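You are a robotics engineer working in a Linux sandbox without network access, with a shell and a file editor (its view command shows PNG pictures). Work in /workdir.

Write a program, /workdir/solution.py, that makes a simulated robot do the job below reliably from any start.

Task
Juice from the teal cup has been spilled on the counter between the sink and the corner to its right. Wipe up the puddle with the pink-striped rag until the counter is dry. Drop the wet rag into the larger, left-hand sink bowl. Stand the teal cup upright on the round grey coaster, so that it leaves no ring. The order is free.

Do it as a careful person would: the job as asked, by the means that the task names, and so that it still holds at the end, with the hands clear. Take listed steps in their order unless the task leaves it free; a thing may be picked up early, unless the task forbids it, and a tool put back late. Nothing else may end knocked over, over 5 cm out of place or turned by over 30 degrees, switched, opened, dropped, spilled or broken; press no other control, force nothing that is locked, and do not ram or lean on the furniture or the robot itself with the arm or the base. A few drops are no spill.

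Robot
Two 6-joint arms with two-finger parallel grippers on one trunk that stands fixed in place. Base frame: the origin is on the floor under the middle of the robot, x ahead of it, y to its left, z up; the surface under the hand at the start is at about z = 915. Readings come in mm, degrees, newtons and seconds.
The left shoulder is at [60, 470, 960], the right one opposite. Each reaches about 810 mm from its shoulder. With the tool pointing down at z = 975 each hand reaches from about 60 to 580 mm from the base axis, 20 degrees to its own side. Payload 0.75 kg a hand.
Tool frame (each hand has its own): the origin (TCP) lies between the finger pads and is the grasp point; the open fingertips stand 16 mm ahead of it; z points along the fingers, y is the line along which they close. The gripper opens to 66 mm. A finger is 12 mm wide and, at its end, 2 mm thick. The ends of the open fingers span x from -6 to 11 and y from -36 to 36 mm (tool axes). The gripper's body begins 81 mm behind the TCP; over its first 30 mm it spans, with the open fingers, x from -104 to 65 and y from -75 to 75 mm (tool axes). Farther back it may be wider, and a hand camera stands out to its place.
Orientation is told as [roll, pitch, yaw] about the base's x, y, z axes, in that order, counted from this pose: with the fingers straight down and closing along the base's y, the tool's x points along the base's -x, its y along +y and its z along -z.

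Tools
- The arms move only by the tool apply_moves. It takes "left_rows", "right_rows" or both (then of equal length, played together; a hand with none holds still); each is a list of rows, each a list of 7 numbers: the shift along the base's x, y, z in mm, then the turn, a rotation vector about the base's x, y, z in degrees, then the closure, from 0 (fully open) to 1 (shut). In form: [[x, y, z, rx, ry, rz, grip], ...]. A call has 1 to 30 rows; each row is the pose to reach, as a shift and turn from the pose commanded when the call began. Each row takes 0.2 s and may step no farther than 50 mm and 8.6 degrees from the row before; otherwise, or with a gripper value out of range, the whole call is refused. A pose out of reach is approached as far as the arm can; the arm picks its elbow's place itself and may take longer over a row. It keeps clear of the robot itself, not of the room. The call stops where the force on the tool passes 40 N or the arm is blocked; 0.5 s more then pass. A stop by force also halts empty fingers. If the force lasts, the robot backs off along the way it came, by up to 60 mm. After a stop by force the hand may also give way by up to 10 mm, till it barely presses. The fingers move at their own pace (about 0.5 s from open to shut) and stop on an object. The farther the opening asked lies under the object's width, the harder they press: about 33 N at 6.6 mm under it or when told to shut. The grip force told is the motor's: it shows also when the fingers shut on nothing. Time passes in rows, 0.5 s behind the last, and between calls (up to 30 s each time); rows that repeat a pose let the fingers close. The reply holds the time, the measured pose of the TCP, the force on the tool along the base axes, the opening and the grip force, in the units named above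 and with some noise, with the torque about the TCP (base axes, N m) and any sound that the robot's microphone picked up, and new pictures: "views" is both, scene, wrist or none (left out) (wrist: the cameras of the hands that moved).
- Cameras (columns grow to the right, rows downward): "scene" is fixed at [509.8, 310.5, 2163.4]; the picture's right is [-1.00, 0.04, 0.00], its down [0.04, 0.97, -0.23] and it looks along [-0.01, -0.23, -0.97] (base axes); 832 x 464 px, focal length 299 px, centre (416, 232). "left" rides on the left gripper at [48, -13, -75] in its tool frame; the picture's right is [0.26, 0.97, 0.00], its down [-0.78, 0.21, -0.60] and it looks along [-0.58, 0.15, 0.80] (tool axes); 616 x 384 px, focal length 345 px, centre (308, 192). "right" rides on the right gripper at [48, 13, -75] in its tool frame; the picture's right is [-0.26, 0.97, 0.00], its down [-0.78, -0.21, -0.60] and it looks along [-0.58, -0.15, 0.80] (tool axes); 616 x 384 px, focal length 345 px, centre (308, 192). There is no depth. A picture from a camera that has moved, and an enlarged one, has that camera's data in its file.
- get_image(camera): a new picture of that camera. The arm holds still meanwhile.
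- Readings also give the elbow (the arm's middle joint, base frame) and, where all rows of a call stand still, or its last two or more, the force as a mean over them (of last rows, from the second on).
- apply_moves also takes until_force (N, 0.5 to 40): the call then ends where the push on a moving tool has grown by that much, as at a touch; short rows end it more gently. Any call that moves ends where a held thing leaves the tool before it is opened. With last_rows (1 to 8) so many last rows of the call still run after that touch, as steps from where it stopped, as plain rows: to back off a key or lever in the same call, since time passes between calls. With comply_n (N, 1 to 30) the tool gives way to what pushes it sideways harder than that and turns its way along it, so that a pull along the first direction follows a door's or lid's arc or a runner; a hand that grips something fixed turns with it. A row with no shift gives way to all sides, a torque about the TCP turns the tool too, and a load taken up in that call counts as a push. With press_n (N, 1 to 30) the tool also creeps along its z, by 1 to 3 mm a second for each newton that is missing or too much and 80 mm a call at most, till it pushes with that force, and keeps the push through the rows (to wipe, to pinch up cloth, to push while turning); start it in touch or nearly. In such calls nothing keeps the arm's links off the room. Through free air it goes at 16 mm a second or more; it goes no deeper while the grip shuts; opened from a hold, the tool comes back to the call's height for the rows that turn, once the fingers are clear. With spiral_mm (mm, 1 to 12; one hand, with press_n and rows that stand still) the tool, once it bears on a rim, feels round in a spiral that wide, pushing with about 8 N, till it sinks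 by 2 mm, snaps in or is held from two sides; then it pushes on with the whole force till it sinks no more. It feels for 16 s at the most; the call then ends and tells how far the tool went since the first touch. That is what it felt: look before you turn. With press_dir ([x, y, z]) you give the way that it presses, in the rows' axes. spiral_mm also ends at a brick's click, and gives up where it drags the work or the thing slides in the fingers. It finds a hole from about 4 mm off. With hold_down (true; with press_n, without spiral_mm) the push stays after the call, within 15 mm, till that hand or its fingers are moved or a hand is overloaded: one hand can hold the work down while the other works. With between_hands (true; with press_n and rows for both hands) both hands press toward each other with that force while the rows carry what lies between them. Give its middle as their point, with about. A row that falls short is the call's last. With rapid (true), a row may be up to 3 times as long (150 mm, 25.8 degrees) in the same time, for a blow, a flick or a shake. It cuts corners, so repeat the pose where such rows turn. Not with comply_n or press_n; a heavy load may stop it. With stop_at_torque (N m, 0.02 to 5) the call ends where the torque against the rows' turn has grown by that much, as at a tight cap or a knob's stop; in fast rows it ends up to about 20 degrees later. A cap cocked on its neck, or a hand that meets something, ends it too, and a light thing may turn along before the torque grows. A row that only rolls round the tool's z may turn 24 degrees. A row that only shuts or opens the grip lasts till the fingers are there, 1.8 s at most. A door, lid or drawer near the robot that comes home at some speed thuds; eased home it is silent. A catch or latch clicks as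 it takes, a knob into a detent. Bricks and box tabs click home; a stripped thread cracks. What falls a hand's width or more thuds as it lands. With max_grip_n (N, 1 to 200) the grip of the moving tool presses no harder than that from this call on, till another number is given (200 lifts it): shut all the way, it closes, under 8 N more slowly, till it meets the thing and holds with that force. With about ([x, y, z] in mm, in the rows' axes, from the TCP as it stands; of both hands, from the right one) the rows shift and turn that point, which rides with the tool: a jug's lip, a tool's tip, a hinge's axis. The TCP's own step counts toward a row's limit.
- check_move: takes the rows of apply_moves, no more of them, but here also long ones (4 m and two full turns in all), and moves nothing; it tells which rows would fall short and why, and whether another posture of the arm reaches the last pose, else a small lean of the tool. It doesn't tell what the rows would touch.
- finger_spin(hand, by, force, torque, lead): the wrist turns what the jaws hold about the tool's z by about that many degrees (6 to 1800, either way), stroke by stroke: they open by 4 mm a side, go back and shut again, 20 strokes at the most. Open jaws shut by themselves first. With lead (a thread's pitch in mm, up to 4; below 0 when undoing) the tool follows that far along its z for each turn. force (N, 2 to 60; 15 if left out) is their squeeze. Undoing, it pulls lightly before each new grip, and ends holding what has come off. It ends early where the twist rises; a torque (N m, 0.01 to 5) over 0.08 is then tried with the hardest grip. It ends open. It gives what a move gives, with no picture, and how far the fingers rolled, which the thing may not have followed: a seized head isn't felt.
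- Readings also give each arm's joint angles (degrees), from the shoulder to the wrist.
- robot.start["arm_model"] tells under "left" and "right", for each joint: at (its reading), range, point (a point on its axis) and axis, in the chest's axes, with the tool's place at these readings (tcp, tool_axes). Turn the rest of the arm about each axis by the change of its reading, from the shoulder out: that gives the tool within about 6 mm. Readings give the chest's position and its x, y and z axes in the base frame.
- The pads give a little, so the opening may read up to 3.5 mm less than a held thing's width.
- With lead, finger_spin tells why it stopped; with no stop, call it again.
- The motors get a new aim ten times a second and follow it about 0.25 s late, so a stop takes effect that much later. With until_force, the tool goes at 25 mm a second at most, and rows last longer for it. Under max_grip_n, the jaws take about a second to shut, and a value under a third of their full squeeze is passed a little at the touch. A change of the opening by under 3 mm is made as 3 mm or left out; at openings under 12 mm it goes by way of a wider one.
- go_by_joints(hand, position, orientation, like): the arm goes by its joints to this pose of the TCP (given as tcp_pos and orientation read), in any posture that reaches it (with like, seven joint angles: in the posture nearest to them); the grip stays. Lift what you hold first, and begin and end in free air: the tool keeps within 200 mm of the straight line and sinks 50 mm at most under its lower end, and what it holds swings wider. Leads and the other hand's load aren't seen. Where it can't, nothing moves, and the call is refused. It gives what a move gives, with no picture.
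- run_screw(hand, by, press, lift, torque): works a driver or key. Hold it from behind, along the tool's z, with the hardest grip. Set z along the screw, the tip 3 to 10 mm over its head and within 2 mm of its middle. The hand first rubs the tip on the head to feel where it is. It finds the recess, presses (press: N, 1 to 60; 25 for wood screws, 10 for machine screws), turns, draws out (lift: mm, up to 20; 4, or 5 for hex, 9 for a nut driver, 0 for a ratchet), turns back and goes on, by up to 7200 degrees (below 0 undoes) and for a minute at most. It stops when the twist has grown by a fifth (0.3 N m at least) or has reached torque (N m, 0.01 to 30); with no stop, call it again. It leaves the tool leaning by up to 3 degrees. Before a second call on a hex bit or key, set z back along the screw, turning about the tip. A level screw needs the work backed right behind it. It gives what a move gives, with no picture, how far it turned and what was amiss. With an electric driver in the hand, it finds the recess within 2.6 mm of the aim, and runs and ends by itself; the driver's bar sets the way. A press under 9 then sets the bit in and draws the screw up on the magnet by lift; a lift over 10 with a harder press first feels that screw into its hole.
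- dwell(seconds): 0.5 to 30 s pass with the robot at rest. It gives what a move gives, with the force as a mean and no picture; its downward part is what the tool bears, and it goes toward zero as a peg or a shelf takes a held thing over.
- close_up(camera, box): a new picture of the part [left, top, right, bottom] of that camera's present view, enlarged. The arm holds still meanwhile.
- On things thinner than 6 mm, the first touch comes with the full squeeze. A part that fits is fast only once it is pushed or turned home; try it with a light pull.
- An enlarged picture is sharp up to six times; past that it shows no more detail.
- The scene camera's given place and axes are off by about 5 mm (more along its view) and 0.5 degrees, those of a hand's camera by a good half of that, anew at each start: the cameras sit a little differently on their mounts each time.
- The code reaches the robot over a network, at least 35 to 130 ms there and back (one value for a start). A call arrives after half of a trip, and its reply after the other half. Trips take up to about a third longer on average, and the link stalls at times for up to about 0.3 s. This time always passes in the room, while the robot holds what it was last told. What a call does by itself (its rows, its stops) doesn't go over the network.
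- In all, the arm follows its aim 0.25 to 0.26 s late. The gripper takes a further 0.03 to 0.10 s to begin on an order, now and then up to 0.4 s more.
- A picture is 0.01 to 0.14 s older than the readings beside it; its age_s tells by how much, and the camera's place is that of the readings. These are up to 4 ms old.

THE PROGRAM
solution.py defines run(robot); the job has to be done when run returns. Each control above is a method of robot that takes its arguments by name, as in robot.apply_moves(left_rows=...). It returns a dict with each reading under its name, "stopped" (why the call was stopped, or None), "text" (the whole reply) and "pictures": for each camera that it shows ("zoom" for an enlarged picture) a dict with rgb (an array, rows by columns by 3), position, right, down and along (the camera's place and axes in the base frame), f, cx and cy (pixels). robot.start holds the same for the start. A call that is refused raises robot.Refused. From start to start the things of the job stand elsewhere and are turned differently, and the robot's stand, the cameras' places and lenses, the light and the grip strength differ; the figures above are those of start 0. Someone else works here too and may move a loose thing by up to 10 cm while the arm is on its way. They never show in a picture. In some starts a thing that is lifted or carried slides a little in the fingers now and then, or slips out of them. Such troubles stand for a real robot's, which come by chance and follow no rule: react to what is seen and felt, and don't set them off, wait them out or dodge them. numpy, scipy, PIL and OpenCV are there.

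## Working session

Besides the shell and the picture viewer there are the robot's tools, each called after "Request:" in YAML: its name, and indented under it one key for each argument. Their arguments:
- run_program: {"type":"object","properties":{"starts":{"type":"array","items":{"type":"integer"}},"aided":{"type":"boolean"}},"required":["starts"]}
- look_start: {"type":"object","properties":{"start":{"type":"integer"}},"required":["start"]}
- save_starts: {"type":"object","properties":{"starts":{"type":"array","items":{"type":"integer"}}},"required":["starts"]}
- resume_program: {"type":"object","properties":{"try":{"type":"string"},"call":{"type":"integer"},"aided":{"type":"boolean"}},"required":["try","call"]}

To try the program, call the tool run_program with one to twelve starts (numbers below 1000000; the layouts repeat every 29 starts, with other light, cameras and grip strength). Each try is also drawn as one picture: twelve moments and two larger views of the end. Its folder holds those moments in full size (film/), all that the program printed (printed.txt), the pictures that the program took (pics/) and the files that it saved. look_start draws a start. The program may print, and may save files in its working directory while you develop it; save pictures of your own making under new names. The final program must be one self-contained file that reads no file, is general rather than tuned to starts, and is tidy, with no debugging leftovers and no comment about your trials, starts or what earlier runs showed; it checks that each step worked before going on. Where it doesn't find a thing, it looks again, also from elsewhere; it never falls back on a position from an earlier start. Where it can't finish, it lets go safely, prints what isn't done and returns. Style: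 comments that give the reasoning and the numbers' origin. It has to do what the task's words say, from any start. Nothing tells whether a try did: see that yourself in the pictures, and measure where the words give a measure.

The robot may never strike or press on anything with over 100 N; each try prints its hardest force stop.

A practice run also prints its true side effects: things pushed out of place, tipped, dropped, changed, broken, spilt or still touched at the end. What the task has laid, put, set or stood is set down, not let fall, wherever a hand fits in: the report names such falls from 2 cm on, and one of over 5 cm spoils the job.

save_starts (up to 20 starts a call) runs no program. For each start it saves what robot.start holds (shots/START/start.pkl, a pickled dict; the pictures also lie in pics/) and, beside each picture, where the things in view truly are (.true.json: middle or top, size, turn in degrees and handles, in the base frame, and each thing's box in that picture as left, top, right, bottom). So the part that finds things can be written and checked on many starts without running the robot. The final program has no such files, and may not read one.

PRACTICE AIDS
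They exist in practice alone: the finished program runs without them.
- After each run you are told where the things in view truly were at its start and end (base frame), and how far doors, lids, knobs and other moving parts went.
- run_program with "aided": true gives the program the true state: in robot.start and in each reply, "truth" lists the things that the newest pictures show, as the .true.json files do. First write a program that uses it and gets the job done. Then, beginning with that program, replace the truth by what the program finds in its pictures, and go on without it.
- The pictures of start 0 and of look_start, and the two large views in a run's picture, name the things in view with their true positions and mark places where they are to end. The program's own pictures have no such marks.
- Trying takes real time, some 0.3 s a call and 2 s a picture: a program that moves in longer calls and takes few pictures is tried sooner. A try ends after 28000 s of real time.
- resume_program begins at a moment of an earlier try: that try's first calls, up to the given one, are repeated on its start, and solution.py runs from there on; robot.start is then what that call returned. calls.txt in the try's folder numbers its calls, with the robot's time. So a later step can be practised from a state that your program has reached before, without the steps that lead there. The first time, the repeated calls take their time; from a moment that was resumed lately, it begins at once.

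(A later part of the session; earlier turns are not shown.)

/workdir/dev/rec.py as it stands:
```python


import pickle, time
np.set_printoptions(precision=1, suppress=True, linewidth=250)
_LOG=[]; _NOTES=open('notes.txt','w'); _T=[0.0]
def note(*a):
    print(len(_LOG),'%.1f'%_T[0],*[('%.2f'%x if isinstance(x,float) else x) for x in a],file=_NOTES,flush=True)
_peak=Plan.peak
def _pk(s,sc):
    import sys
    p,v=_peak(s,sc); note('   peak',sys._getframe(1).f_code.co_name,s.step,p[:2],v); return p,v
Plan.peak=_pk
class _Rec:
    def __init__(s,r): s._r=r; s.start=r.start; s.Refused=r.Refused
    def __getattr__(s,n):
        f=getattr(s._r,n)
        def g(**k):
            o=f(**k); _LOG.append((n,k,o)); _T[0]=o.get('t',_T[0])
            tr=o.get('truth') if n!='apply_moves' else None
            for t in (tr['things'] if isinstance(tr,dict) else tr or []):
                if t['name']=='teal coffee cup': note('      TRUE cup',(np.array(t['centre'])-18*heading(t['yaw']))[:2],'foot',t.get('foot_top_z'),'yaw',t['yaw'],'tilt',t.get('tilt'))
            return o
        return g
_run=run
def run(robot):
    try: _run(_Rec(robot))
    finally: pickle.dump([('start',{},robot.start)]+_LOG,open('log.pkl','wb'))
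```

```bash
cd /workdir && cat dev/build.sh && cat dev/p1_see.py
```

```text
#!/bin/bash
cd /workdir
if [ "$1" = dev ]; then cat dev/p1_see.py dev/p2_act.py dev/rec.py $2 > solution.py
else cat dev/p1_see.py dev/p2_act.py | grep -v '# DEV$' > solution.py; fi
python -m py_compile solution.py && rm -rf __pycache__ && wc -l solution.py
"""Wipe up the juice, drop the rag into the large sink bowl, stand the cup on the coaster.

The right arm moves the cup and wipes. It cannot reach the large bowl, so it hands the rag
to the left arm in the air.

All places are told in the frame of the scene camera (mm, degrees). That frame is off the
base frame by a centimetre or two, and the hands are off their readings by some degrees. So
before fine work a hand finds its own true pose, by matching the granite's speckles in its
camera with those in the scene camera.
"""
from contextlib import suppress
from functools import partial

import cv2
import numpy as np
from scipy.optimize import least_squares
from scipy.spatial import KDTree
from scipy.spatial.transform import Rotation

# The kitchen's things, as measured in pictures of them.
COUNTER = 915.0
CUP_RADIUS, CUP_WALL, CUP_HEIGHT = 37.0, 3.5, 85.0
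HANDLE_BAR = 68.0                   # from the cup's axis to the middle of the handle's outer bar
HANDLE_SPAN = (23.0, 67.0)          # heights of the handle's lower and upper bar
COASTER_RADIUS, COASTER_HEIGHT = 45.0, 6.0
# Bowls: middle (from the large bowl's middle), half sizes, corner radius, level of the floor.
LARGE_BOWL = ((0.0, 0.0), (211.0, 207.0), 125.0, 685.0)
SMALL_BOWL = ((-27.0, -375.0), (185.0, 141.0), 90.0, 725.0)

# Where to search: the counter within reach of the right arm, and of the left arm.
RIGHT_AREA = ((180.0, -800.0), (760.0, 160.0))
LEFT_AREA = ((220.0, -120.0), (950.0, 950.0))

# The gripper, from its description.
FINGER_TIP = 16.0                   # the fingertips stand this far ahead of the TCP
UP = np.array([0.0, 0.0, 1.0])


# ------------------------------------------------------------------------------ geometry

def turn(vector):
    """The matrix of a rotation vector in degrees."""
    return Rotation.from_rotvec(np.asarray(vector, float), degrees=True).as_matrix()


def heading(degrees):
    """The level unit vector of an azimuth."""
    return np.array([np.cos(np.radians(degrees)), np.sin(np.radians(degrees)), 0.0])


def azimuth(vector):
    return np.degrees(np.arctan2(vector[1], vector[0]))


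def wrap(degrees):
    return (degrees + 180.0) % 360.0 - 180.0


def at(place, z):
    return np.array([place[0], place[1], z], float)


def apart(a, b):
    """The distance of two places as seen from above."""
    return float(np.hypot(a[0] - b[0], a[1] - b[1]))


def around(place, radius):
    """The square area round a place."""
    return np.asarray(place[:2]) - radius, np.asarray(place[:2]) + radius


def distance_to(cells, points):
    """For each point the level distance to the nearest of the cells."""
    return KDTree(cells[:, :2]).query(points[..., :2])[0]


def outside(places, bowls=(LARGE_BOWL, SMALL_BOWL)):
    """Distance from the bowls' edges, below 0 inside; places count from the large bowl's middle."""
    def distance(middle, half, radius, _):
        q = np.abs(places[..., :2] - middle) - (np.array(half) - radius)
        return np.linalg.norm(np.maximum(q, 0), axis=-1) + np.minimum(q.max(axis=-1), 0) - radius

    return np.min([distance(*bowl) for bowl in bowls], axis=0)


# ------------------------------------------------------------------------------ pictures

class View:
    """A picture with its camera.

    Colours are kept as logarithms, in which exposure and colour cast are mere offsets.
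    The cast is the granite's own log(R/G) and log(G/B) in this camera.
    """

    def __init__(self, picture, cast):
        rgb = np.asarray(picture["rgb"], np.float32)
        red, green, blue = np.moveaxis(np.log(rgb + 6.0), 2, 0)     # +6 quiets the grain in black
        self.rgb = rgb
        self.logs = np.dstack([(red + green + blue) / 3, red - green, green - blue])
        self.free = np.ones(rgb.shape[:2], np.uint8)                # not covered by the fingers
        self.cast = np.asarray(cast, np.float32)
        self.position = np.array(picture["position"], float)
        self.axes = np.array([picture["right"], picture["down"], picture["along"]], float)
        self.f = float(picture["f"])
        self.centre = np.array([picture["cx"], picture["cy"]]) - 0.5

    def project(self, points, error=np.zeros(6)):
        """Pixels of points, with the camera shifted and turned by error."""
        local = (np.asarray(points, float) - self.position - error[:3]) @ turn(error[3:])
        local = local @ self.axes.T
        return self.centre + self.f * local[..., :2] / np.maximum(local[..., 2:], 1.0)

    def move(self, shift, rotation):
        self.position = self.position + shift
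        self.axes = self.axes @ rotation.T

    def carry_to(self, point, z):
        """Where the line of sight through a point meets the level z."""
        ray = np.asarray(point, float) - self.position
        return self.position + ray * ((z - self.position[2]) / ray[..., 2:])

    def mask_fingers(self, tcp, axes, opening):
        """Each finger is a wedge that widens from its tip till it leaves the picture."""
        for side in (-1, 1):
            near, far = side * (opening / 2 - 3), side * (opening / 2 + 24)
            tip = [(x, y, FINGER_TIP + 2) for x in (-9, 14) for y in (near, near + side * 8)]
            root = [(x, y, -35) for x in (-16, 24) for y in (near, far)]
            tip, root = (self.project(tcp + np.array(p) @ axes.T) for p in (tip, root))
            outline = np.vstack([tip, root, root + 4 * (root - tip.mean(axis=0))])
            cv2.fillConvexPoly(self.free, cv2.convexHull(outline.astype(np.int32)), 0)

    def sample(self, points, step=0.0):
        """Light, redness and yellowness (over the granite's) at points, and which are seen."""
        pixels = self.project(points).astype(np.float32)
        u, v = pixels[..., 0], pixels[..., 1]
        distance = np.linalg.norm(points.reshape(-1, 3).mean(axis=0) - self.position)
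        sigma = 0.4 * step * self.f / distance      # averages the pixels that one step spans
        logs = cv2.GaussianBlur(self.logs, (0, 0), sigma) if sigma > 0.4 else self.logs
        values = cv2.remap(logs, u, v, cv2.INTER_LINEAR, borderMode=cv2.BORDER_REPLICATE)
        values[..., 1:] -= self.cast
        return values, cv2.remap(self.free, u, v, cv2.INTER_NEAREST) > 0


class Plan:
    """Views redrawn from straight above, true to scale on the level z; rows run along x."""

    def __init__(self, views, area, z, step):
        self.low, self.z, self.step = np.asarray(area[0], float), z, step
        x, y = np.meshgrid(*(np.arange(a, b, step) for a, b in zip(*area)), indexing="ij")
        self.points = np.dstack([x, y, np.full_like(x, z)])
        values = np.zeros(x.shape + (3,), np.float32)
        self.seen = np.zeros(x.shape, bool)
        for view in views:
            new, seen = view.sample(self.points, step)
            # Beyond 65 degrees from the vertical a pixel covers too much of the counter.
            ray = self.points - view.position
            seen &= ~self.seen & (np.hypot(ray[..., 0], ray[..., 1]) < -2.15 * ray[..., 2])
            values[seen] = new[seen]
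            self.seen |= seen
        self.light, self.red, self.yellow = np.moveaxis(values, 2, 0)
        self.warm = self.red + self.yellow      # juice +0.5, granite 0 +- 0.15, slate -0.27
        self.pink = self.red - self.yellow      # the rag's stripes +0.45, granite 0 +- 0.07
        self.stone = self.seen & (np.abs(self.red) < 0.13) & (np.abs(self.pink) < 0.2)

    def blur(self, values, mm, where=None):
        """A Gaussian mean over the cells that are seen (or over those given)."""
        weight = (self.seen if where is None else where).astype(np.float32)
        total, count = (cv2.GaussianBlur(a, (0, 0), mm / self.step)
                        for a in (values.astype(np.float32) * weight, weight))
        return total / (count + 1e-4)

    def ring_mean(self, values, inner, outer):
        """For each cell the mean on a ring round it; unseen cells count as 0."""
        n = int(outer / self.step) + 1
        radius = self.step * np.hypot(*np.mgrid[-n:n + 1, -n:n + 1])
        ring = np.clip(np.minimum(radius - inner, outer - radius) / self.step + 0.5, 0, 1)
        return cv2.filter2D((values * self.seen).astype(np.float32), -1, ring / ring.sum(),
                            borderType=cv2.BORDER_CONSTANT)

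    def morph(self, values, operation, mm):
        n = int(mm / self.step) | 1
        disc = cv2.getStructuringElement(cv2.MORPH_ELLIPSE, (n, n))
        return cv2.morphologyEx(values.astype(np.float32), operation, disc)

    def peak(self, score):
        index = np.unravel_index(np.argmax(score), score.shape)
        return self.points[index].copy(), float(score[index])

    def within(self, place, radius):
        return np.linalg.norm(self.points[..., :2] - place[:2], axis=-1) < radius

    def speckles(self):
        """The granite's pattern, freed from shading and grain; sharp edges are clipped."""
        return np.clip(self.blur(self.light, 1.5) - self.blur(self.light, 7.5), -0.3, 0.3) * self.seen


def granite_cast(views, area):
    """Granite fills most of the area's brighter part, so it gives the median colour."""
    plan = Plan(views, area, COUNTER, 6.0)
    if plan.seen.sum() < 100:
        return views[0].cast
    bright = plan.seen & (plan.light > np.percentile(plan.light[plan.seen], 35))
    return views[0].cast + [np.median(plan.red[bright]), np.median(plan.yellow[bright])]


# ------------------------------------------------------------------------------ the hand's true pose

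def match_patches(view, chart, size, reach):
    """Pairs of places: where the view shows a patch of speckles, and where the chart has it."""
    area = chart.low, chart.points[-1, -1, :2] + chart.step / 2
    plan = Plan([view], area, COUNTER, chart.step)
    half, slack = int(size / 2 / plan.step), int(reach / plan.step)
    mine, theirs = plan.speckles(), np.pad(chart.speckles(), slack)
    shown, true = [], []
    for i in range(half, mine.shape[0] - half, half * 2 // 3):
        for j in range(half, mine.shape[1] - half, half * 2 // 3):
            patch = np.s_[i - half:i + half + 1, j - half:j + half + 1]
            if not plan.seen[patch].all() or np.std(plan.pink[patch]) > 0.1:
                continue                                        # hidden, or a coloured thing
            window = theirs[i - half:i + half + 2 * slack + 1, j - half:j + half + 2 * slack + 1]
            fit = cv2.matchTemplate(window, mine[patch], cv2.TM_CCOEFF_NORMED)
            _, best, _, (b, a) = cv2.minMaxLoc(fit)
            if best < 0.6 or not (0 < a < 2 * slack and 0 < b < 2 * slack):
                continue
            lines = fit[a - 1:a + 2, b], fit[a, b - 1:b + 2]    # a parabola's top on each axis
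            fine = [(p - r) / (2 * (p - 2 * q + r) - 1e-9) for p, q, r in lines]
            offset = (np.array([a, b]) + fine - slack) * plan.step
            shown.append(plan.points[i, j])
            true.append(plan.points[i, j] + at(offset, 0.0))
    return np.reshape(shown, (-1, 3)), np.reshape(true, (-1, 3))


def register(view, chart):
    """Moves the view's camera to where it truly is. Returns the matched places, or None."""
    before = view.position, view.axes
    # A patch of 42 mm holds a dozen speckles. A reach of 54 mm covers the scene camera's error
    # and 6 degrees at the hand; the second pass refines.
    for reach in (54.0, 9.0):
        shown, places = match_patches(view, chart, 42.0, reach)
        pixels, agree = view.project(shown), None
        if len(pixels) >= 15:
            _, agree = cv2.findHomography(pixels, places[:, :2], cv2.RANSAC, 2.5)
        if agree is None or agree.sum() < max(15, 0.4 * len(pixels)):
            view.position, view.axes = before
            return None
        pixels, places = pixels[agree.ravel() > 0], places[agree.ravel() > 0]
        # The weak pull towards no error (10 mm, 3 degrees) steadies a fit on few patches.
        error = least_squares(
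            lambda e: np.r_[(view.project(places, e) - pixels).ravel(), e[:3] / 10, e[3:] / 3],
            np.zeros(6), loss="soft_l1").x
        view.move(error[:3], turn(error[3:]))
    return places


def register_shift(view, chart):
    """As register, for a nearly known camera that sees little granite: it is only shifted."""
    shown, places = match_patches(view, chart, 27.0, 12.0)
    if len(places) < 5:
        return None
    shift = np.median(places - shown, axis=0)
    agree = np.linalg.norm(places - shown - shift, axis=1) < 2.0
    if agree.sum() < max(5, 0.6 * len(agree)):
        return None
    view.move(shift, np.eye(3))
    return places[agree]


# ------------------------------------------------------------------------------ finding things

def tealness(red):
    """0 to 1. Redness is about -0.15 on slate and white china, and under -0.5 on the glaze."""
    return np.clip((-red - 0.25) / 0.25, 0, 1)


def find_cup(views, area, foot=COUNTER):
    """The middle of the upright cup's foot, from its teal rim round a pale inside."""
    inner = CUP_RADIUS - CUP_WALL
    for step in (1.5, 0.5):
        plan = Plan(views, area, foot + CUP_HEIGHT, step)
        teal = tealness(plan.red)
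        shows = plan.ring_mean(plan.seen, inner, CUP_RADIUS)    # the fingers may hide half of it
        rim, score = plan.peak((plan.ring_mean(teal, inner, CUP_RADIUS)
                                - plan.ring_mean(teal, inner - 5.5, inner - 1.5))
                               / np.maximum(shows, 0.55))
        area = around(rim, CUP_RADIUS + 8)
    # A whole rim gives 0.5 to 0.7, the bare outline of the cup's side under 0.2.
    return at(rim, foot) if score > 0.3 else None


def has_slid(before, now):
    """Whether the held cup's sharp teal edges lie elsewhere in two views of the hand's camera."""
    def edges(view):
        teal = cv2.GaussianBlur(tealness(view.logs[..., 1] - view.cast[0]), (0, 0), 3.0)
        return np.dstack(np.gradient(teal)).astype(np.float32)

    # 5 pixels allow for a millimetre of give in the pads. As the reflections on the glaze change,
    # a cup that is held fast agrees by 0.5 to 1, one that has slid by 5 mm or more by under 0.2.
    return cv2.matchTemplate(edges(now), edges(before)[5:-5, 5:-5], cv2.TM_CCORR_NORMED).max() < 0.3


def behind_cup(view, points, cup, margin):
    """Which points lie within the outline of the cup's body in this view."""
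    hidden = np.zeros(points.shape[:-1], bool)
    for height in np.linspace(0, CUP_HEIGHT, 9):
        through = view.carry_to(points, cup[2] + height)
        hidden |= np.linalg.norm(through[..., :2] - cup[:2], axis=-1) < CUP_RADIUS + margin
    return hidden


HANDLE_AZIMUTHS = np.arange(-180.0, 180.0, 5.0)


def handle_votes(view, cup):
    """For each azimuth: above 0 if the handle is seen there, below if not, 0 if it is hidden."""
    loop = [(r, z) for r in np.linspace(CUP_RADIUS + 8, HANDLE_BAR - 5, 5) for z in HANDLE_SPAN]
    loop += [(HANDLE_BAR, z) for z in np.linspace(HANDLE_SPAN[0] + 6, HANDLE_SPAN[1] - 6, 7)]
    points = np.array([[cup + r * heading(a) + z * UP for r, z in loop] for a in HANDLE_AZIMUTHS])
    values, seen = view.sample(points, 2.0)
    seen &= ~behind_cup(view, points, cup, 3.0)
    return ((2 * tealness(values[..., 1]) - 1) * seen).mean(axis=1)


def find_coaster(views, area, cup):
    """The middle of the coaster's top: a disc of slate with a sharp edge and granite round it.

    The cup hides part of it when it stands on it or near it; that part counts for nothing.
    """
    def mean(inner, outer, least):
        """The mean of what shows of a ring; it is weakened where less than least shows."""
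        shows = plan.ring_mean(plan.seen, inner, outer)
        return plan.ring_mean(slate, inner, outer) / np.maximum(shows, least)

    r = COASTER_RADIUS
    for step in (1.5, 0.5):
        plan = Plan(views, area, COUNTER + COASTER_HEIGHT, step)
        red = plan.blur(plan.red, 1.2)
        # Where the glaze blurs into the granite, it looks like slate; so 2 mm round it go too.
        plan.seen &= (~behind_cup(views[0], plan.points, cup, 1.5)
                      & (plan.morph(red < -0.35, cv2.MORPH_DILATE, 4.0) == 0))
        slate = np.clip((-0.07 - red) / 0.05, -1, 1)            # slate is -0.13, granite 0
        edge = (mean(r - 5, r - 0.5, 0.3) - mean(r + 0.5, r + 5, 0.4)) / 2
        middle, score = plan.peak(edge + np.minimum(mean(0, r - 1, 0.1), -mean(r + 1, r + 13, 0.5)))
        area = around(middle, r + 18)
    # The coaster gives 1.1 to 1.9; glare and the cup's glow on the granite give less than 0.9.
    return middle if score > 0.9 else None


def juice_in(plan):
    return plan.seen & (plan.blur(plan.warm, 1.5) > 0.33) & (plan.blur(plan.pink, 1.5) < 0.12)


def find_puddle(views, area):
    """The places that the puddle covers: an orange patch with granite all round it."""
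    plan = Plan(views, area, COUNTER, 1.5)
    juice = plan.morph(juice_in(plan), cv2.MORPH_OPEN, 4.0)
    # Wooden fronts are as orange as juice, but they go on beyond a puddle's size.
    middle, score = plan.peak(plan.ring_mean(juice, 0, 35) - 2 * plan.ring_mean(juice, 60, 85)
                              - np.maximum(0.6 - plan.ring_mean(plan.stone, 60, 85), 0))
    if score < 0.2:
        return None
    # Closing bridges the white glints on the juice.
    _, labels = cv2.connectedComponents(plan.morph(juice, cv2.MORPH_CLOSE, 12.0).astype(np.uint8))
    label = np.bincount(labels[plan.within(middle, 35) & (labels > 0)]).argmax()
    return plan.points[(labels == label) & plan.within(middle, 75)]


def sharp_spots(view):
    """The pixels of a strongly enlarged picture that have sharp edges or glints, as drops do.

    Granite is blurred at that scale: its finest detail is the camera's grain, plus less than
    a fifth of its detail at 3.5 times that size. Drops have over three times as much.
    """
    def detail(size):
        smooth = [cv2.GaussianBlur(view.logs[..., 0], (0, 0), size * s) for s in (0.7, 1.22, 1.58)]
        return np.sqrt(cv2.GaussianBlur((smooth[0] - 2 * smooth[1] + smooth[2]) ** 2, (0, 0), 1.5))

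    fine = detail(1.0)
    grain = cv2.medianBlur(cv2.resize(fine, None, fx=1 / 8, fy=1 / 8, interpolation=cv2.INTER_AREA), 5)
    grain = cv2.resize(grain, fine.shape[::-1])
    return fine > 3.2 * np.hypot(grain, 0.2 * detail(3.5)) + 1e-4


def find_wet(view, puddle, cup):
    """The places where juice or drops are left, on the puddle's site and 30 mm round it."""
    plan = Plan([view], (puddle.min(axis=0)[:2] - 30, puddle.max(axis=0)[:2] + 30), COUNTER, 1.0)
    u, v = np.moveaxis(view.project(plan.points).astype(np.float32), 2, 0)
    drops = cv2.remap(sharp_spots(view).astype(np.uint8), u, v, cv2.INTER_NEAREST) > 0
    # The granite's brown speckles are nearly as warm as juice, but darker by 0.5 or more.
    shade = plan.light - np.median(plan.light[plan.seen])
    juice = juice_in(plan) & (plan.blur(plan.warm + shade / 4, 1.5) > 0.3)
    wet = drops | (plan.morph(juice, cv2.MORPH_OPEN, 8.0) > 0)
    if cup is not None:
        wet &= ~behind_cup(view, plan.points, cup, 12.0)
    return plan.points[wet & plan.seen & (distance_to(puddle, plan.points) < 30)]


def rag_in(plan):
    """The cells on the rag: narrow pink stripes on a pale ground, some 25 mm apart."""
    pink = plan.blur(plan.pink, 1.5) * plan.seen
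    light = plan.light - np.median(plan.light[plan.seen])
    # The red lids in the rack are redder than the stripes, the wooden doors darker.
    stripes = ((plan.morph(pink, cv2.MORPH_TOPHAT, 24.0) > 0.15) & (pink > 0.24)
               & (plan.morph(plan.red, cv2.MORPH_DILATE, 9.0) < 0.65) & (light > -0.5))
    cloth = plan.morph(plan.morph(stripes, cv2.MORPH_CLOSE, 36.0), cv2.MORPH_OPEN, 20.0)
    return (cloth > 0) & plan.seen


def find_rag(views, area, z=COUNTER + 6):
    """The places that the rag covers, as if it lay on the level z."""
    plan = Plan(views, area, z, 2.0)
    if not plan.seen.any():
        return None
    count, labels = cv2.connectedComponents(rag_in(plan).astype(np.uint8))
    if count < 2:
        return None
    cells = plan.points[labels == 1 + np.bincount(labels.ravel())[1:].argmax()]
    # Spread out it covers 250 square cm; crumpled and half hidden, a tenth of that.
    return cells if len(cells) * plan.step ** 2 > 1500 else None


def find_sink(views, area):
    """The middle of the large bowl, by fitting the outline of both bowls to the picture's edges.

    Slopes are complex numbers here. Their product scores an edge from darker steel out to
    brighter granite; its square scores any edge along the outline, as where the steel glares.
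    """
    plan = Plan(views, area, COUNTER, 4.0)
    n = int(540 / plan.step)
    distance = outside(np.moveaxis(np.mgrid[-n:n + 1, -n:n + 1] * plan.step, 0, 2))
    line = np.exp(-(distance / 5) ** 2)
    outward, edge = (np.dstack(np.gradient(values, plan.step)) @ [1, 1j]
                     for values in (distance, plan.blur(plan.light, 4.0)))
    edge *= plan.morph(plan.seen, cv2.MORPH_ERODE, 30.0) / np.hypot(np.abs(edge), 0.012)
    score = sum(cv2.filter2D(part(edge ** power), -1, part(outward ** power) * line / line.sum(),
                             borderType=cv2.BORDER_CONSTANT)
                for power in (1, 2) for part in (np.real, np.imag))
    middle, best = plan.peak(score)
    # The true place gives 0.7 to 1.2, in glare only 0.5; but it is 40 % ahead of any other.
    return middle if best > max(0.4, 1.25 * score[~plan.within(middle, 60)].max()) else None
```

```bash
cd /workdir && sed -n 1,380p dev/p2_act.py
```

```text
# ------------------------------------------------------------------------------ the arms

# A pose is [x, y, z, tilt about x, tilt about y, yaw]. Straight lines in these numbers never
# take the wrist the wrong way round.
HAND_LENGTH = 200.0                 # from the wrist to the TCP, by the arm's model
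REACH = 585.0                       # of the wrist from the shoulder; the stretched arm is 606
POINTING_DOWN = np.diag([-1.0, 1.0, -1.0])
# Points on the hand (tool axes): the front of its body, its camera and the open fingers.
HAND_OUTLINE = np.array([(x, side * y, z) for side in (-1, 1) for x, y, z in (
    (-104, 40, -81), (-104, 0, -81), (-60, 58, -81), (-55, 15, -81), (-20, 75, -81), (20, 75, -81),
    (55, 55, -81), (80, 35, -81), (70, 18, -60), (0, 55, -35), (0, 36, FINGER_TIP))])


class Mishap(Exception):
    """A step went wrong in a way that calls for a new look and another go."""


class Unfinished(Exception):
    """A part of the job can't be done."""


def pose_at(place, yaw, lean=0.0, toward=0.0):
    """The pose of a hand whose fingertips lean toward an azimuth."""
    return np.r_[place, lean * heading(toward - 90)[:2], yaw]


def axes_of(pose):
    """The tool's axes, as columns."""
    return turn(at(pose[3:], 0.0)) @ turn(pose[5] * UP) @ POINTING_DOWN


def pose_of(place, axes):
    hinge = np.cross(-UP, axes[:, 2])
    sine = np.linalg.norm(hinge)
    tilt = hinge * np.degrees(np.arctan2(sine, -axes[2, 2])) / (sine + 1e-12)
    return np.r_[place, tilt[:2], azimuth(-turn(-tilt) @ axes[:, 0])]


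def outline_of(pose):
    return pose[:3] + HAND_OUTLINE @ axes_of(pose).T


def raised(pose, mm):
    return pose + np.r_[mm * UP, 0, 0, 0]


def drawn_back(pose, mm):
    """The pose moved back along its fingers."""
    return pose - np.r_[mm * axes_of(pose)[:, 2], 0, 0, 0]


class Arm:
    """One arm, told where to go in the scene camera's frame."""

    def __init__(self, robot, name):
        self.robot, self.name, self.reading = robot, name, robot.start
        side = 1 if name == "left" else -1
        self.shoulder = np.add(robot.start["arm_model"][name]["point"][1],
                               robot.start["chest position"])
        # Turned inwards beside the shoulder, the arm hides nothing of the counter from above.
        self.rest = pose_at(self.shoulder + [0, -240 * side, 190], -60 * side)
        self.error = np.zeros(6)                # the true pose less the pose that is read
        self.camera_lift = 0.0                  # how much higher the camera seems than it is read
        self.aim = self.read()                  # the pose last commanded, as well as it is known
        self.grip = 0.0
        self.cast = None

    def read(self):
        angles = self.reading[self.name + "_orientation"]
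        axes = Rotation.from_euler("xyz", angles, degrees=True).as_matrix() @ POINTING_DOWN
        return pose_of(self.reading[self.name + "_tcp_pos"], axes)

    @property
    def pose(self):
        return self.read() + self.error

    @property
    def opening(self):
        return self.reading[self.name + "_opening"]

    @property
    def holds(self):
        """The cup's wall and one layer of the rag each keep the fingers 3 mm apart or more."""
        return self.grip == 1.0 and self.opening > 1.5

    def stretch(self, pose):
        """How far the wrist would be from the shoulder."""
        return np.linalg.norm(drawn_back(pose, HAND_LENGTH)[:3] - self.error[:3] - self.shoulder)

    def leaning(self, pose):
        """The pose, leant outward as far as it takes to reach it."""
        outward = pose_at(np.zeros(3), 0.0, 3.0, azimuth(pose[:3] - self.shoulder))
        steps = next((n for n in range(20) if self.stretch(pose + n * outward) < REACH), 20)
        return pose + steps * outward

    def reaching(self, place, yaw=None):
        """The steepest pose at a place that is in reach; by default the hand faces outward."""
        return self.leaning(pose_at(place, azimuth(place - self.shoulder) if yaw is None else yaw))

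    def move(self, *poses, step=35.0, grip=None, wait=0, **options):
        """Goes through the poses in straight lines, then stands for so many rows."""
        self.grip = self.grip if grip is None else grip
        way = [self.aim]
        for pose in poses:
            change = pose - self.error - way[-1]
            degrees = np.linalg.norm(change[3:5]) + abs(change[5])      # a row may turn 8.6
            count = int(max(np.linalg.norm(change[:3]) / step, degrees / 8.0)) + 1
            way += list(way[-1] + np.outer(np.arange(1, count + 1) / count, change))
        way += [way[-1]] * wait
        for first in range(0, len(way) - 1, 22):                        # under half a turn a call
            start, *goals = way[first:first + 23]
            turns = Rotation.from_matrix([axes_of(goal) @ axes_of(start).T for goal in goals])
            rows = [[*map(float, goal[:3] - start[:3]), *map(float, vector), self.grip]
                    for goal, vector in zip(goals, turns.as_rotvec(degrees=True))]
            self.reading = self.robot.apply_moves(**{self.name + "_rows": rows}, **options)
            note(self.name, len(rows), 'goal', goals[-1] + self.error, 'at', self.pose, 'open', self.opening, 'F', self.reading[self.name + '_force'], options or '', self.reading['stopped'] or '')  # DEV
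            if self.reading["stopped"]:
                self.aim = self.read()
                raise Mishap(f"the {self.name} arm was stopped: {self.reading['stopped']}")
        # Friction leaves the tool some millimetres off its command. Making up half of that in the
        # next move keeps the command known without overshooting where the arm turns back.
        self.aim = self.read() if "press_n" in options else (way[-1] + self.read()) / 2

    def settle(self, pose, tolerance, height_tolerance=4.0):
        """Makes up what friction has left over, till the tool is at the pose."""
        owed = np.zeros(3)                              # commanded, but not followed
        for _ in range(5):
            there = apart(pose, self.pose) < tolerance
            there &= abs(pose[2] - self.pose[2]) < height_tolerance
            # Friction takes up 15 mm at most; beyond that, something is in the way.
            if there or np.linalg.norm(owed) > 15:
                return
            self.aim = self.read()
            self.move(pose, step=10.0)
            owed += (pose - self.pose)[:3]

    def press(self, force, *poses, **options):
        """Moves while pressing straight down."""
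        self.move(*poses, press_n=force, press_dir=[0.0, 0.0, -1.0], **options)

    def touch_down(self, force):
        """Sinks till the fingers, or what they hold, bear on what is under them."""
        # The command creeps down by 17 mm or more a call. The joints' friction may swallow all of
        # the first call's, so only a later call that gets no lower tells of a touch.
        for call in range(8):
            height = self.pose[2]
            self.press(force, wait=15)
            if call > 0 and height - self.pose[2] < 3:
                return

    def look(self, chart):
        """The view of the hand's camera. Where it shows granite, it also tells the true pose."""
        view = View(self.robot.get_image(camera=self.name)["pictures"][self.name], (0.0, 0.0))
        read, camera, axes = self.read(), view.position, view.axes
        view.mask_fingers(read[:3], axes_of(read), self.opening)

        # The camera rides on the hand, so both are off by the same shift and turn.
        rotation = axes_of(self.pose) @ axes_of(read).T
        view.move(raised(self.pose, self.camera_lift)[:3] + rotation @ (camera - read[:3]) - camera,
                  rotation)
        places = register(view, chart)
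        if places is None and self.cast is not None:
            places = register_shift(view, chart)
        if places is not None:
            rotation = view.axes.T @ axes
            tcp = view.position + rotation @ (read[:3] - camera)
            self.error = pose_of(tcp, rotation @ axes_of(read)) - read
            # The hand's height is read within 2 mm; the camera's mount may be off by 10 mm.
            self.camera_lift, self.error[2] = self.error[2], 0.0
            self.cast = np.median(view.sample(places[None], 6.0)[0][0, :, 1:], axis=0)
        note(self.name, 'look', None if places is None else len(places), 'error', raised(self.error, self.camera_lift))  # DEV
        if self.cast is None:
            view.cast = granite_cast([view], around(self.pose, 300))
        else:
            view.cast = self.cast
        return view


# ------------------------------------------------------------------------------ the job

ATTEMPTS = 8
GRIP_DEPTH = 18.0       # the TCP below the cup's rim; the fingertips go 34 mm down the wall
HOVER = 70.0            # over that grip the fingertips clear the rim by twice the arm's sag
# The cup's foot over what is under it: twice the arm's friction, yet so low that a slipping
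# cup lands while the fingers are still in it and keep it from tipping.
CARRY_HEIGHT = 20.0
CENTRED = 5.0           # the coaster stands out 8 mm round the cup
SET_FORCE, WIPE_FORCE = 3.0, 4.0    # just over what the arm can tell from its friction
RAG_HEIGHT = COUNTER + 200.0        # a rag held by its middle hangs 140 mm below the TCP


class Job:
    def __init__(self, robot):
        self.robot = robot
        self.left, self.right = Arm(robot, "left"), Arm(robot, "right")
        self.overview = View(robot.start["pictures"]["scene"], (0.0, 0.0))
        self.cast = np.zeros(2)
        self.views = self.chart = None                  # of the right-hand counter
        self.sink = self.cup = self.coaster = self.puddle = None
        self.handle = None                              # votes for the handle's azimuth
        self.sight = None                               # the right hand's last view of the cup
        self.wet = None                                 # the places that are still to be wiped
        self.cup_placed = self.dry = self.rag_dropped = False

    # ---------------------------------------------------------------------- looking

    def close_up(self, area):
        """The scene camera's enlarged view of a part of the counter, up to a cup's height."""
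        (x0, y0), (x1, y1) = area
        pixels = self.overview.project([(x, y, z) for x in (x0, x1) for y in (y0, y1)
                                        for z in (COUNTER, COUNTER + CUP_HEIGHT)])
        size = np.array(self.overview.rgb.shape[1::-1])
        low = np.clip(pixels.min(axis=0), 0, size - 16)
        high = np.clip(pixels.max(axis=0) + 1, low + 16, size)
        reply = self.robot.close_up(camera="scene", box=[int(n) for n in (*low, *high)])
        return View(reply["pictures"]["zoom"], self.cast)

    def park(self, arm):
        """Lifts a hand over everything on the counter and takes it out of the picture."""
        if apart(arm.pose, arm.rest) < 40:
            return
        high = arm.reaching(at(arm.pose, max(arm.pose[2], COUNTER + 160)), arm.pose[5])
        before_shoulder = pose_at(at(arm.shoulder + [240, 0, 0], arm.rest[2]), 0.0)
        way = [before_shoulder] if arm is self.left else []     # the left goes round the right hand
        arm.move(*([high] if high[2] > arm.pose[2] + 20 else []), *way, arm.rest, grip=0.0)

    def survey(self):
        """Parks both arms and takes the right-hand counter in two enlarged halves."""
        self.park(self.left)
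        self.park(self.right)
        (x0, y0), (x1, y1) = RIGHT_AREA
        middle = (y0 + y1) / 2
        self.views = [self.close_up(((x0 + 20, y0 + 30), (x1 - 40, middle + 20))),
                      self.close_up(((x0 + 20, middle - 20), (x1 - 40, y1 - 20)))]
        self.cast = granite_cast(self.views, RIGHT_AREA)
        for view in self.views:
            view.cast = self.cast
        self.chart = Plan(self.views, RIGHT_AREA, COUNTER, 1.5)

    def search(self, name, finder, arm, views, area):
        """Runs a finder on the views, and failing that on what a hand sees along the area."""
        found = finder(views, area)
        if found is None:
            views = []
            for y in np.arange(area[0][1] + 150, area[1][1] - 100, 160):
                place = np.array([arm.shoulder[0] + 220, y, COUNTER + 260])
                arm.move(arm.reaching(place, 0.0), grip=0.0)
                views.insert(0, arm.look(self.chart))
                found = finder(views, area)
                if found is not None and (arm is self.left or found[..., 1].mean() < y + 80):
                    break                                       # the whole of it has been in view
            self.park(arm)
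        if found is None:
            raise Unfinished(f"the {name} was not found")
        note('found', name, np.reshape(found, (-1, 3)).mean(axis=0), np.size(found) // 3)  # DEV
        return found

    def locate_cup(self):
        """Finds the cup and the coaster with the arms parked, and measures them enlarged."""
        self.survey()
        cup = self.search("upright cup", find_cup, self.right, self.views, RIGHT_AREA)
        view = self.close_up(around(cup, 80))
        # From under the cup only a narrow crescent of the coaster shows, so that is tried first.
        upper = find_cup([view], around(cup, 60), COUNTER + COASTER_HEIGHT)
        under = None if upper is None else find_coaster([view], around(upper, 80), upper)
        if under is not None and apart(upper, under) < COASTER_RADIUS:
            self.cup, self.coaster = upper, under
        else:
            sharper = find_cup([view], around(cup, 60))
            self.cup = cup if sharper is None else sharper
            self.coaster = self.search("coaster", partial(find_coaster, cup=self.cup),
                                       self.right, self.views, RIGHT_AREA)
        self.handle = handle_votes(view, self.cup)
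        self.cup_placed = apart(self.cup, self.coaster) < CENTRED
        note('cup', self.cup, 'coaster', self.coaster, 'off', apart(self.cup, self.coaster), 'handle', self.handle_azimuth)  # DEV

    @property
    def handle_azimuth(self):
        return HANDLE_AZIMUTHS[self.handle.argmax()]

    def crowding(self, pose):
        """By how many mm the hand at a pose would come too near the things at the back."""
        x, y, _ = (outline_of(pose) - self.sink).T
        # From the large bowl's middle to the right: the tap, the small bowl's free back half, the
        # dish rack (30 mm behind that middle) and the blender (85 mm); 15 mm or more are to spare.
        limit = np.select([y > -300, y > -520, y > -1000], [15, 120, 15], 60)
        return max((x - limit).max(), 0)

    def crowding_cup(self, pose):
        """By how many mm the hand at a pose would come nearer to the cup than 20 mm."""
        if self.cup is None:
            return 0.0
        points = outline_of(pose) - self.cup
        beside = np.linalg.norm(points[:, :2], axis=1) - CUP_RADIUS
        return max(20 - np.maximum(beside, points[:, 2] - CUP_HEIGHT).min(), 0)

    # ---------------------------------------------------------------------- the cup

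    @staticmethod
    def wall_pose(foot, yaw, lean):
        """The hand astride the wall of a cup at this place; the cup is too wide to span.

        The cup is on the side away from the camera, which so keeps half of the rim in view.
        The hand leans only about the line along which it closes, so the cup stays upright.
        """
        # The middle of the pads is 2.5 mm off the TCP.
        place = foot + (CUP_RADIUS - CUP_WALL / 2) * heading(yaw + 90) + 2.5 * heading(yaw)
        return pose_at(place + (CUP_HEIGHT - GRIP_DEPTH) * UP, yaw, lean, yaw)

    def awkwardness(self, pose):
        """A cost, in mm, of a pose on the cup's wall. Leaning, the camera sees the rim badly."""
        return (20 * max(self.right.stretch(raised(pose, 25)) - REACH, 0)
                + 3 * self.crowding(pose) + 0.15 * abs(pose[5]) + 2 * np.linalg.norm(pose[3:5]))

    def choose_grasp(self):
        """Yaw and lean of the best grasp; 55 degrees keep the fingers off the handle."""
        grasps = [(yaw, lean) for yaw in range(-90, 121, 10) for lean in range(0, 31, 3)
                  if abs(wrap(yaw + 90 - self.handle_azimuth)) > 55]
        return min(grasps, key=lambda grasp: self.awkwardness(self.wall_pose(self.cup, *grasp)))

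    def look_at_cup(self, must_see=True):
        """Measures the cup anew with the hand's camera; tells how far it is from where it was."""
        self.sight = view = self.right.look(self.chart)
        cup = find_cup([view], around(self.cup, 150 if must_see else 70), self.cup[2])
        note('hand sees cup', cup)  # DEV
        if cup is None:
            if must_see:
                raise Mishap("the cup is no longer where it was")
            return 0.0
        moved, self.cup = apart(cup, self.cup), cup
        self.handle = 0.5 * self.handle + handle_votes(view, cup)
        return moved

    def take_cup(self):
        """Grips the cup's wall and returns the grasp."""
        arm, surveyed = self.right, self.cup
        # From 50 mm short of the cup and 90 mm over it, it shows whole between the open fingers.
        arm.move(arm.reaching(self.cup + [-50, 0, CUP_HEIGHT + 90], 0.0), grip=0.0)
        self.look_at_cup()
        for _ in range(ATTEMPTS):
            # Opened to 46 mm, the inner finger clears the far wall. Someone may move the cup,
            # so the hand goes down only where it is seen to stay.
            grasp = self.choose_grasp()
            arm.move(arm.leaning(raised(self.wall_pose(self.cup, *grasp), HOVER)), grip=0.3)
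            if self.look_at_cup() > 5:
                continue
            over_rim = raised(self.wall_pose(self.cup, *grasp), GRIP_DEPTH + FINGER_TIP + 15)
            arm.settle(arm.leaning(over_rim), 5.0, 6.0)
            if self.look_at_cup() < 5:
                break
            arm.move(arm.leaning(raised(over_rim, 25)))
        else:
            raise Mishap("the cup doesn't stay in place")
        pose = self.wall_pose(self.cup, *grasp)
        note('grasp', grasp)  # DEV
        arm.move(pose, step=15.0)
        arm.settle(pose, 3.0)
        # From so low the fingers may hide the rim; their opening tells whether they have it.
        if self.look_at_cup(must_see=False) > 12:
            raise Mishap("the cup has moved under the hand")
        # The scene camera places the cup within 2 mm, the hand's from so near within 6 mm. So
        # unless the cup has been moved, the hand's only tells how the closing pads shift it.
        correction = surveyed - self.cup if apart(surveyed, self.cup) < 12 else 0.0
        arm.move(grip=1.0, wait=4)
        if not (arm.holds and arm.opening < 12):
            raise Mishap("the fingers didn't close on the cup's wall")
        self.look_at_cup(must_see=False)
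        self.cup = self.cup + correction
        return grasp

    def choose_turn(self, grasp):
        """By how much to turn the held cup, so that its handle ends out of the rag's way."""
        yaw, lean = grasp

        def cost(new_yaw):
            bar = self.coaster + HANDLE_BAR * heading(self.handle_azimuth + new_yaw - yaw)
            # The wiping hand takes 50 mm, and the rag trails as far again.
            in_the_way = 0 if self.wet is None else max(100 - distance_to(self.wet, bar), 0)
```

```bash
cd /workdir && sed -n 381,760p dev/p2_act.py
```

```text
            return (self.awkwardness(self.wall_pose(self.coaster, new_yaw, lean))
                    + 0.3 * abs(new_yaw - yaw) + 2 * in_the_way)

        return min(range(-120, 121, 10), key=cost) - yaw

    def carrying_pose(self, foot, degrees=0.0):
        """The pose that takes the cup, as it has just been gripped, to a place and turns it."""
        pose, rotation = self.right.pose, turn(degrees * UP)
        return np.r_[foot + rotation @ (pose[:3] - self.cup), rotation[:2, :2] @ pose[3:5],
                     pose[5] + degrees]

    def check_cup(self):
        if not self.right.holds or has_slid(self.sight, self.right.look(self.chart)):
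            raise Mishap("the cup has slipped in the fingers")

    def carry_cup(self, grasp):
        """Carries the held cup low over the counter and stands it on the coaster's middle."""
        arm, stations = self.right, [self.cup]
        foot = (self.cup - arm.pose[:3]) @ axes_of(arm.pose)            # in the tool's axes
        goal = self.carrying_pose(self.coaster, self.choose_turn(grasp))
        if apart(self.cup, self.coaster) > 120:
            # A cup that hangs lower would shove the coaster, so it is checked 18 mm short of it.
            stations.append(self.coaster + 100 * heading(azimuth(self.cup - self.coaster)))
        for pose in [self.carrying_pose(at(place, COUNTER + CARRY_HEIGHT)) for place in stations]:
            arm.move(pose, step=15.0)
            arm.settle(raised(pose, max(arm.pose[2] - pose[2], 0)), 15.0)   # never downwards
        self.check_cup()
        for _ in range(3):
            arm.move(raised(goal, CARRY_HEIGHT), step=20.0)
            self.check_cup()
            arm.settle(raised(goal, arm.pose[2] - goal[2]), 2.0, 10.0)      # sideways only
            arm.touch_down(SET_FORCE)
            # As it sinks, the hand drifts by some millimetres, partly the same way each time.
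            miss = (arm.pose[:3] + axes_of(arm.pose) @ foot - self.coaster)[:2]
            note('miss', miss)  # DEV
            if np.linalg.norm(miss) < 3:
                return
            goal[:2] -= miss / 2

    def release_cup(self):
        """Opens the hand half, as the cup's inside allows, and draws the fingers out upwards."""
        arm = self.right
        arm.move(grip=0.5, wait=3)
        clear = COUNTER + COASTER_HEIGHT + CUP_HEIGHT + FINGER_TIP + 35
        arm.move(arm.leaning(raised(arm.pose, max(clear - arm.pose[2], 0))), step=20.0)

    def place_cup(self):
        """One go at the cup. Tells whether it was seen to stand on the coaster."""
        self.locate_cup()
        if self.cup_placed:
            return True
        try:
            self.carry_cup(self.take_cup())
        except Mishap:
            if self.right.holds:
                self.right.touch_down(SET_FORCE)
            raise
        finally:
            self.release_cup()
        return False

    # ---------------------------------------------------------------------- taking the rag

    def rag_on_counter(self, views, area):
        """The rag's places on the counter in front of the rack, or None."""
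        rag = find_rag(views, area)
        if rag is not None:
            rag = rag[(outside(rag - self.sink) > 5) & (rag[:, 0] < self.sink[0] + 20)]
        return rag if rag is not None and len(rag) > 200 else None     # 8 square cm to pinch

    def rag_in_bowl(self, view, bowl):
        """The rag's places on the floor of a bowl, or None."""
        middle, half, _, floor = bowl
        middle = self.sink[:2] + middle
        rag = find_rag([view], (middle - half, middle + half), floor + 6)
        if rag is None:
            return None
        # Seen at a slant, a rag on the counter or in the other bowl may line up with this floor.
        within = outside(view.carry_to(rag, COUNTER) - self.sink, [bowl]) < -10
        return rag if within.mean() > 0.9 else None

    def over_bowl(self, bowl):
        """The left hand 110 mm before the large bowl's middle, where it clears the tap."""
        return self.left.reaching(at(self.sink[:2] + [-110, bowl[0][1]], RAG_HEIGHT), 0.0)

    def locate_rag(self):
        """The rag's places, wherever it may have fallen."""
        self.survey()
        corner = self.sink[:2] + 220
        view = self.close_up((self.sink[:2] - [300, 560], corner))
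        rag = self.rag_in_bowl(view, LARGE_BOWL)
        if rag is None:
            rag = self.rag_on_counter(self.views + [view], (RIGHT_AREA[0], corner))
        if rag is None:
            rag = self.rag_in_bowl(view, SMALL_BOWL)
        for bowl in (LARGE_BOWL, SMALL_BOWL):
            if rag is None:
                self.left.move(self.over_bowl(bowl))
                rag = self.rag_in_bowl(self.left.look(self.chart), bowl)
        self.park(self.left)
        if rag is None:
            rag = self.search("rag", self.rag_on_counter, self.right, self.views, RIGHT_AREA)
        note('rag', rag.mean(axis=0), len(rag))  # DEV
        return rag

    def choose_pinch(self, arm, rag):
        """The pose with the fingertips on the rag, as near its middle as the hand has room."""
        middle = rag.mean(axis=0)

        def tightness(pose):
            # A bowl narrows by 1 mm in 8 towards its floor; 15 mm are to spare.
            points = outline_of(pose) - self.sink
            walls = (outside(points) - points[:, 2] / 8 + 15)[points[:, 2] < 0]
            return self.crowding(pose) + self.crowding_cup(pose) + walls.max(initial=0)

        outward = azimuth(middle - arm.shoulder)
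        # Leaning back, the hand gets at a rag that lies against a bowl's wall.
        poses = [arm.leaning(pose_at(spot + FINGER_TIP * UP, yaw, lean, yaw))
                 for spot in rag[::len(rag) // 100 + 1] for lean in (0, -20)
                 for yaw in outward + np.arange(-90, 91, 45)]
        pose = min(poses, key=lambda pose: (apart(pose, middle) + 10 * tightness(pose)
                                            + 0.3 * abs(pose[5] - outward)
                                            + np.linalg.norm(pose[3:5])))
        if tightness(pose) > 20:
            raise Unfinished("the rag lies where no hand fits")
        return pose

    def pinch(self, arm, rag):
        """Presses the open fingers on the rag, shuts them on the fold between and lifts it."""
        pose = self.choose_pinch(arm, rag)
        # From 135 mm over the counter and a little short of the rag, most of it is in view.
        above = at(pose, COUNTER + 135) - 25 * heading(pose[5])
        arm.move(arm.reaching(above + 40 * UP, pose[5]), arm.reaching(above, pose[5]), grip=0.0)
        note('pinch', pose)  # DEV
        if pose[2] > COUNTER:
            seen = find_rag([arm.look(self.chart)], around(pose, 200))
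            if seen is None or distance_to(seen, pose) > 30:
                raise Mishap("the rag is no longer where it was")
        arm.move(arm.leaning(raised(pose, 70)), raised(pose, 27), step=25.0)
        arm.move(raised(pose, 12), step=10.0)
        arm.touch_down(WIPE_FORCE)
        arm.press(WIPE_FORCE, grip=1.0, wait=6)
        arm.move(arm.leaning(raised(pose, 70)), arm.reaching(at(above, RAG_HEIGHT), pose[5]),
                 step=25.0)
        self.check_rag(arm)

    @staticmethod
    def check_rag(arm):
        if not arm.holds:
            raise Mishap(f"the rag is not in the {arm.name} hand")

    # ---------------------------------------------------------------------- wiping

    def wiping_pose(self, place, z):
        """The wiping hand at a place, kept off the cup and the rack.

        Turned sideways the hand is narrowest towards the rack. It leans as far as it takes to
        keep its body off the rack and over the cup's rim. The wad of cloth gets 50 mm of room.
        """
        place = np.array([min(place[0], self.sink[0] - 48), place[1], z])
        if self.cup is not None:
            bar = self.cup + HANDLE_BAR * heading(self.handle_azimuth)
            for thing, room in ((self.cup, CUP_RADIUS + 50), (bar, 50)):
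                place += max(room - apart(place, thing), 0) * heading(azimuth(place - thing))
        poses = [np.r_[place, about_x, about_y, 90.0]
                 for about_x in (0, -10, -20) for about_y in (8, 0, -8, -16, -24)]
        return min(poses, key=lambda pose: (self.crowding(pose) + self.crowding_cup(pose)
                                            + max(self.right.stretch(pose) - REACH, 0)
                                            + 0.1 * np.linalg.norm(pose[3:5] + 10)))

    @staticmethod
    def strokes(wet, axis):
        """Places of a zigzag over the wet cells, in lanes along x (axis 0) or y (axis 1)."""
        middle = (wet.min(axis=0) + wet.max(axis=0))[:2] / 2
        half = np.maximum(np.ptp(wet, axis=0)[:2] / 2, 25.0)
        across = half[1 - axis] - 12                    # the pressed wad is wider than a lane
        places = []
        for number, lane in enumerate(np.linspace(-across, across, int(2 * across / 30) + 2)):
            for end in (1, -1) if number % 2 == 0 else (-1, 1):
                offset = [end * (half[axis] + 5), lane]
                places.append(middle + (offset if axis == 0 else offset[::-1]))
        return places

    def wipe_once(self):
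        """Lands the rag on the side away from the cup, then wipes crosswise under pressure."""
        arm, wet = self.right, self.wet
        landing = np.array([wet[:, 0].mean(), wet[:, 1].max() + 10])
        places = self.strokes(wet, 1) + self.strokes(wet, 0) + [landing]
        arm.move(self.wiping_pose(landing + [-20, 50], RAG_HEIGHT - 15))
        arm.move(self.wiping_pose(landing, COUNTER + 52), step=25.0)
        self.check_rag(arm)
        arm.touch_down(WIPE_FORCE)
        arm.press(WIPE_FORCE, *(self.wiping_pose(place, arm.pose[2]) for place in places), step=20.0)
        arm.move(self.wiping_pose(landing + [-20, 20], RAG_HEIGHT - 15))
        self.check_rag(arm)

    def hidden_margin(self, pose, place):
        """How far the right arm at a pose stays off a place, as the scene camera sees it."""
        shoulder, wrist = self.right.shoulder, drawn_back(pose, HAND_LENGTH)[:3]
        span = np.linalg.norm(wrist - shoulder)
        upward = np.cross(np.cross(wrist - shoulder, UP), wrist - shoulder)
        # Upper arm and forearm are 303 mm long, and the elbow is up.
        elbow = ((shoulder + wrist) / 2
                 + np.sqrt(max(303.0 ** 2 - span ** 2 / 4, 0)) * upward / np.linalg.norm(upward))
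        parts = ((elbow, wrist, 50), (wrist, pose[:3], 105), (pose[:3], pose[:3] - 140 * UP, 90))
        return min(apart(self.overview.carry_to(point, COUNTER), place) - 1.2 * radius
                   for a, b, radius in parts for point in np.linspace(a, b, 6))

    def look_for_wet(self):
        """Holds the rag aside, over the counter, and looks for what is left of the puddle."""
        arm, middle = self.right, self.puddle.mean(axis=0)
        places = [np.array([self.sink[0] - x, self.sink[1] - y, RAG_HEIGHT])
                  for x in (130, 170, 210) for y in range(480, 761, 40)]
        # A margin of 75 mm frees the puddle's site; of such poses the one nearest the shoulder.
        arm.move(max(map(arm.reaching, places),
                     key=lambda pose: min(self.hidden_margin(pose, middle), 75) - pose[1] / 100))
        note('margin', self.hidden_margin(arm.pose, middle))  # DEV
        self.check_rag(arm)
        return find_wet(self.close_up(around(middle, 65)), self.puddle, self.cup)

    def wipe(self):
        for _ in range(5):
            self.wipe_once()
            self.wet = self.look_for_wet()
            note('wet', len(self.wet), self.wet.mean(axis=0) if len(self.wet) else '')  # DEV
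            self.dry = len(self.wet) < 5                # square mm; less than one drop
            if self.dry:
                break
        self.wet = None

    # ---------------------------------------------------------------------- the rag to the sink

    def hand_over(self):
        """The left hand comes in nearly level and takes the rag just under the right fingers."""
        def poses(y):
            # 185 mm before the large bowl's middle, a falling rag lands well on the counter.
            place = np.array([self.sink[0] - 185, y, RAG_HEIGHT - 10])
            return pose_at(place, 90.0, 35.0, 90.0), pose_at(place - 55 * UP, -90.0, 75.0, -90.0)

        left, right = self.left, self.right
        # Both go by their readings here, which agree within a few millimetres.
        left.error = right.error = np.r_[right.error[:3], 0, 0, 0]
        giving, taking = min((poses(self.sink[1] - y) for y in range(610, 760, 10)),
                             key=lambda pair: max(right.stretch(pair[0]), left.stretch(pair[1])))
        right.move(giving)
        right.settle(giving, 6.0, 6.0)
        for depth in (5, 25, -10):
            self.check_rag(right)
            left.move(drawn_back(taking, 130), grip=0.0)
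            left.move(drawn_back(taking, 60), drawn_back(taking, -depth), step=15.0)
            left.look(self.chart)  # DEV
            left.move(grip=1.0, wait=3)
            if left.holds:
                right.move(grip=0.0, wait=3)
                right.move(drawn_back(giving, 90), step=25.0)
                return
        left.move(drawn_back(taking, 130), grip=0.0)
        raise Mishap("the left hand didn't get hold of the rag")

    def drop_rag(self):
        """Takes the rag over the sink, lowers it into the large bowl and lets go."""
        arm, over = self.left, self.over_bowl(LARGE_BOWL)
        if arm.pose[1] < self.sink[1] - 520:
            # The hand turns upright before the sink, well in front of the dish rack.
            arm.move(arm.reaching(at(self.sink[:2] - [140, 480], RAG_HEIGHT + 10)))
        if arm.pose[1] < self.sink[1] - 220:
            # A rag that hangs long has to pass over and before the sponge between the bowls.
            arm.move(arm.reaching(at(self.sink[:2] - [150, 250], RAG_HEIGHT + 60)))
        arm.move(over)
        self.check_rag(arm)
        high, low = (arm.reaching(at(self.sink[:2] - [x, 10], COUNTER + z), 0.0)
                     for x, z in ((55, 45), (40, -20)))
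        arm.move(high, low)
        arm.move(grip=0.0, wait=6)
        for _ in range(3):
            arm.move(high, over)
            if self.rag_in_bowl(arm.look(self.chart), LARGE_BOWL) is not None:
                return
            note('rag not seen in bowl')  # DEV
            arm.move(high, low, high, low, step=48.0)   # shakes off cloth that hangs on a finger
        arm.move(high, over)

    def use_rag(self):
        """One go at the rag, from where it is. Tells whether it was seen in the large bowl."""
        left, right = self.left, self.right
        if not (left.holds or right.holds):
            rag = self.locate_rag()
            self.rag_dropped = rag[0, 2] < SMALL_BOWL[3]
            if self.rag_dropped:
                return True
            # Only the right hand reaches the puddle; after the wiping the nearer hand will do.
            self.pinch(left if self.wet is None and rag[:, 1].mean() > 0 else right, rag)
        if self.wet is not None:
            self.wipe()
        if not left.holds:
            self.hand_over()
        self.drop_rag()
        return False

    # ---------------------------------------------------------------------- all of it

    def find_sink(self):
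        self.survey()
        self.sink = self.search("sink", find_sink, self.left, [self.close_up(LEFT_AREA)], LEFT_AREA)
        return True

    def find_puddle(self):
        self.puddle = self.wet = self.search("puddle", find_puddle, self.right, self.views,
                                             RIGHT_AREA)
        return True

    def let_go(self):
        """Lays down a rag that is still held, and takes the hands away."""
        for arm in (self.left, self.right):
            with suppress(Mishap, self.robot.Refused):
                if arm.holds:
                    arm.move(arm.reaching(at(arm.pose, min(arm.pose[2], COUNTER + 70)), arm.pose[5]))
                    arm.move(grip=0.0, wait=3)
                self.park(arm)

    def persist(self, step):
        """Repeats a step till it tells that it is done, or lets go when it can't be."""
        for _ in range(ATTEMPTS):
            try:
                if step():
                    return True
            except Mishap as mishap:
                print(f"Once more: {mishap}.")
            except (Unfinished, self.robot.Refused) as trouble:
                print(f"Given up: {trouble}.")
                break
        self.let_go()
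        return False

    def do(self):
        """The cup goes first, out of the rag's way; at the end it is checked once more."""
        if not self.persist(self.find_sink):
            return
        puddle_found = self.persist(self.find_puddle)
        self.persist(self.place_cup)
        if puddle_found:
            self.persist(self.use_rag)
            self.persist(self.place_cup)


def run(robot):
    job = Job(robot)
    job.do()
    for done, what in ((job.dry, "the counter is not wiped dry"),
                       (job.rag_dropped, "the rag is not in the large bowl"),
                       (job.cup_placed, "the cup is not on the middle of the coaster")):
        if not done:
            print(f"Not done: {what}.")
```

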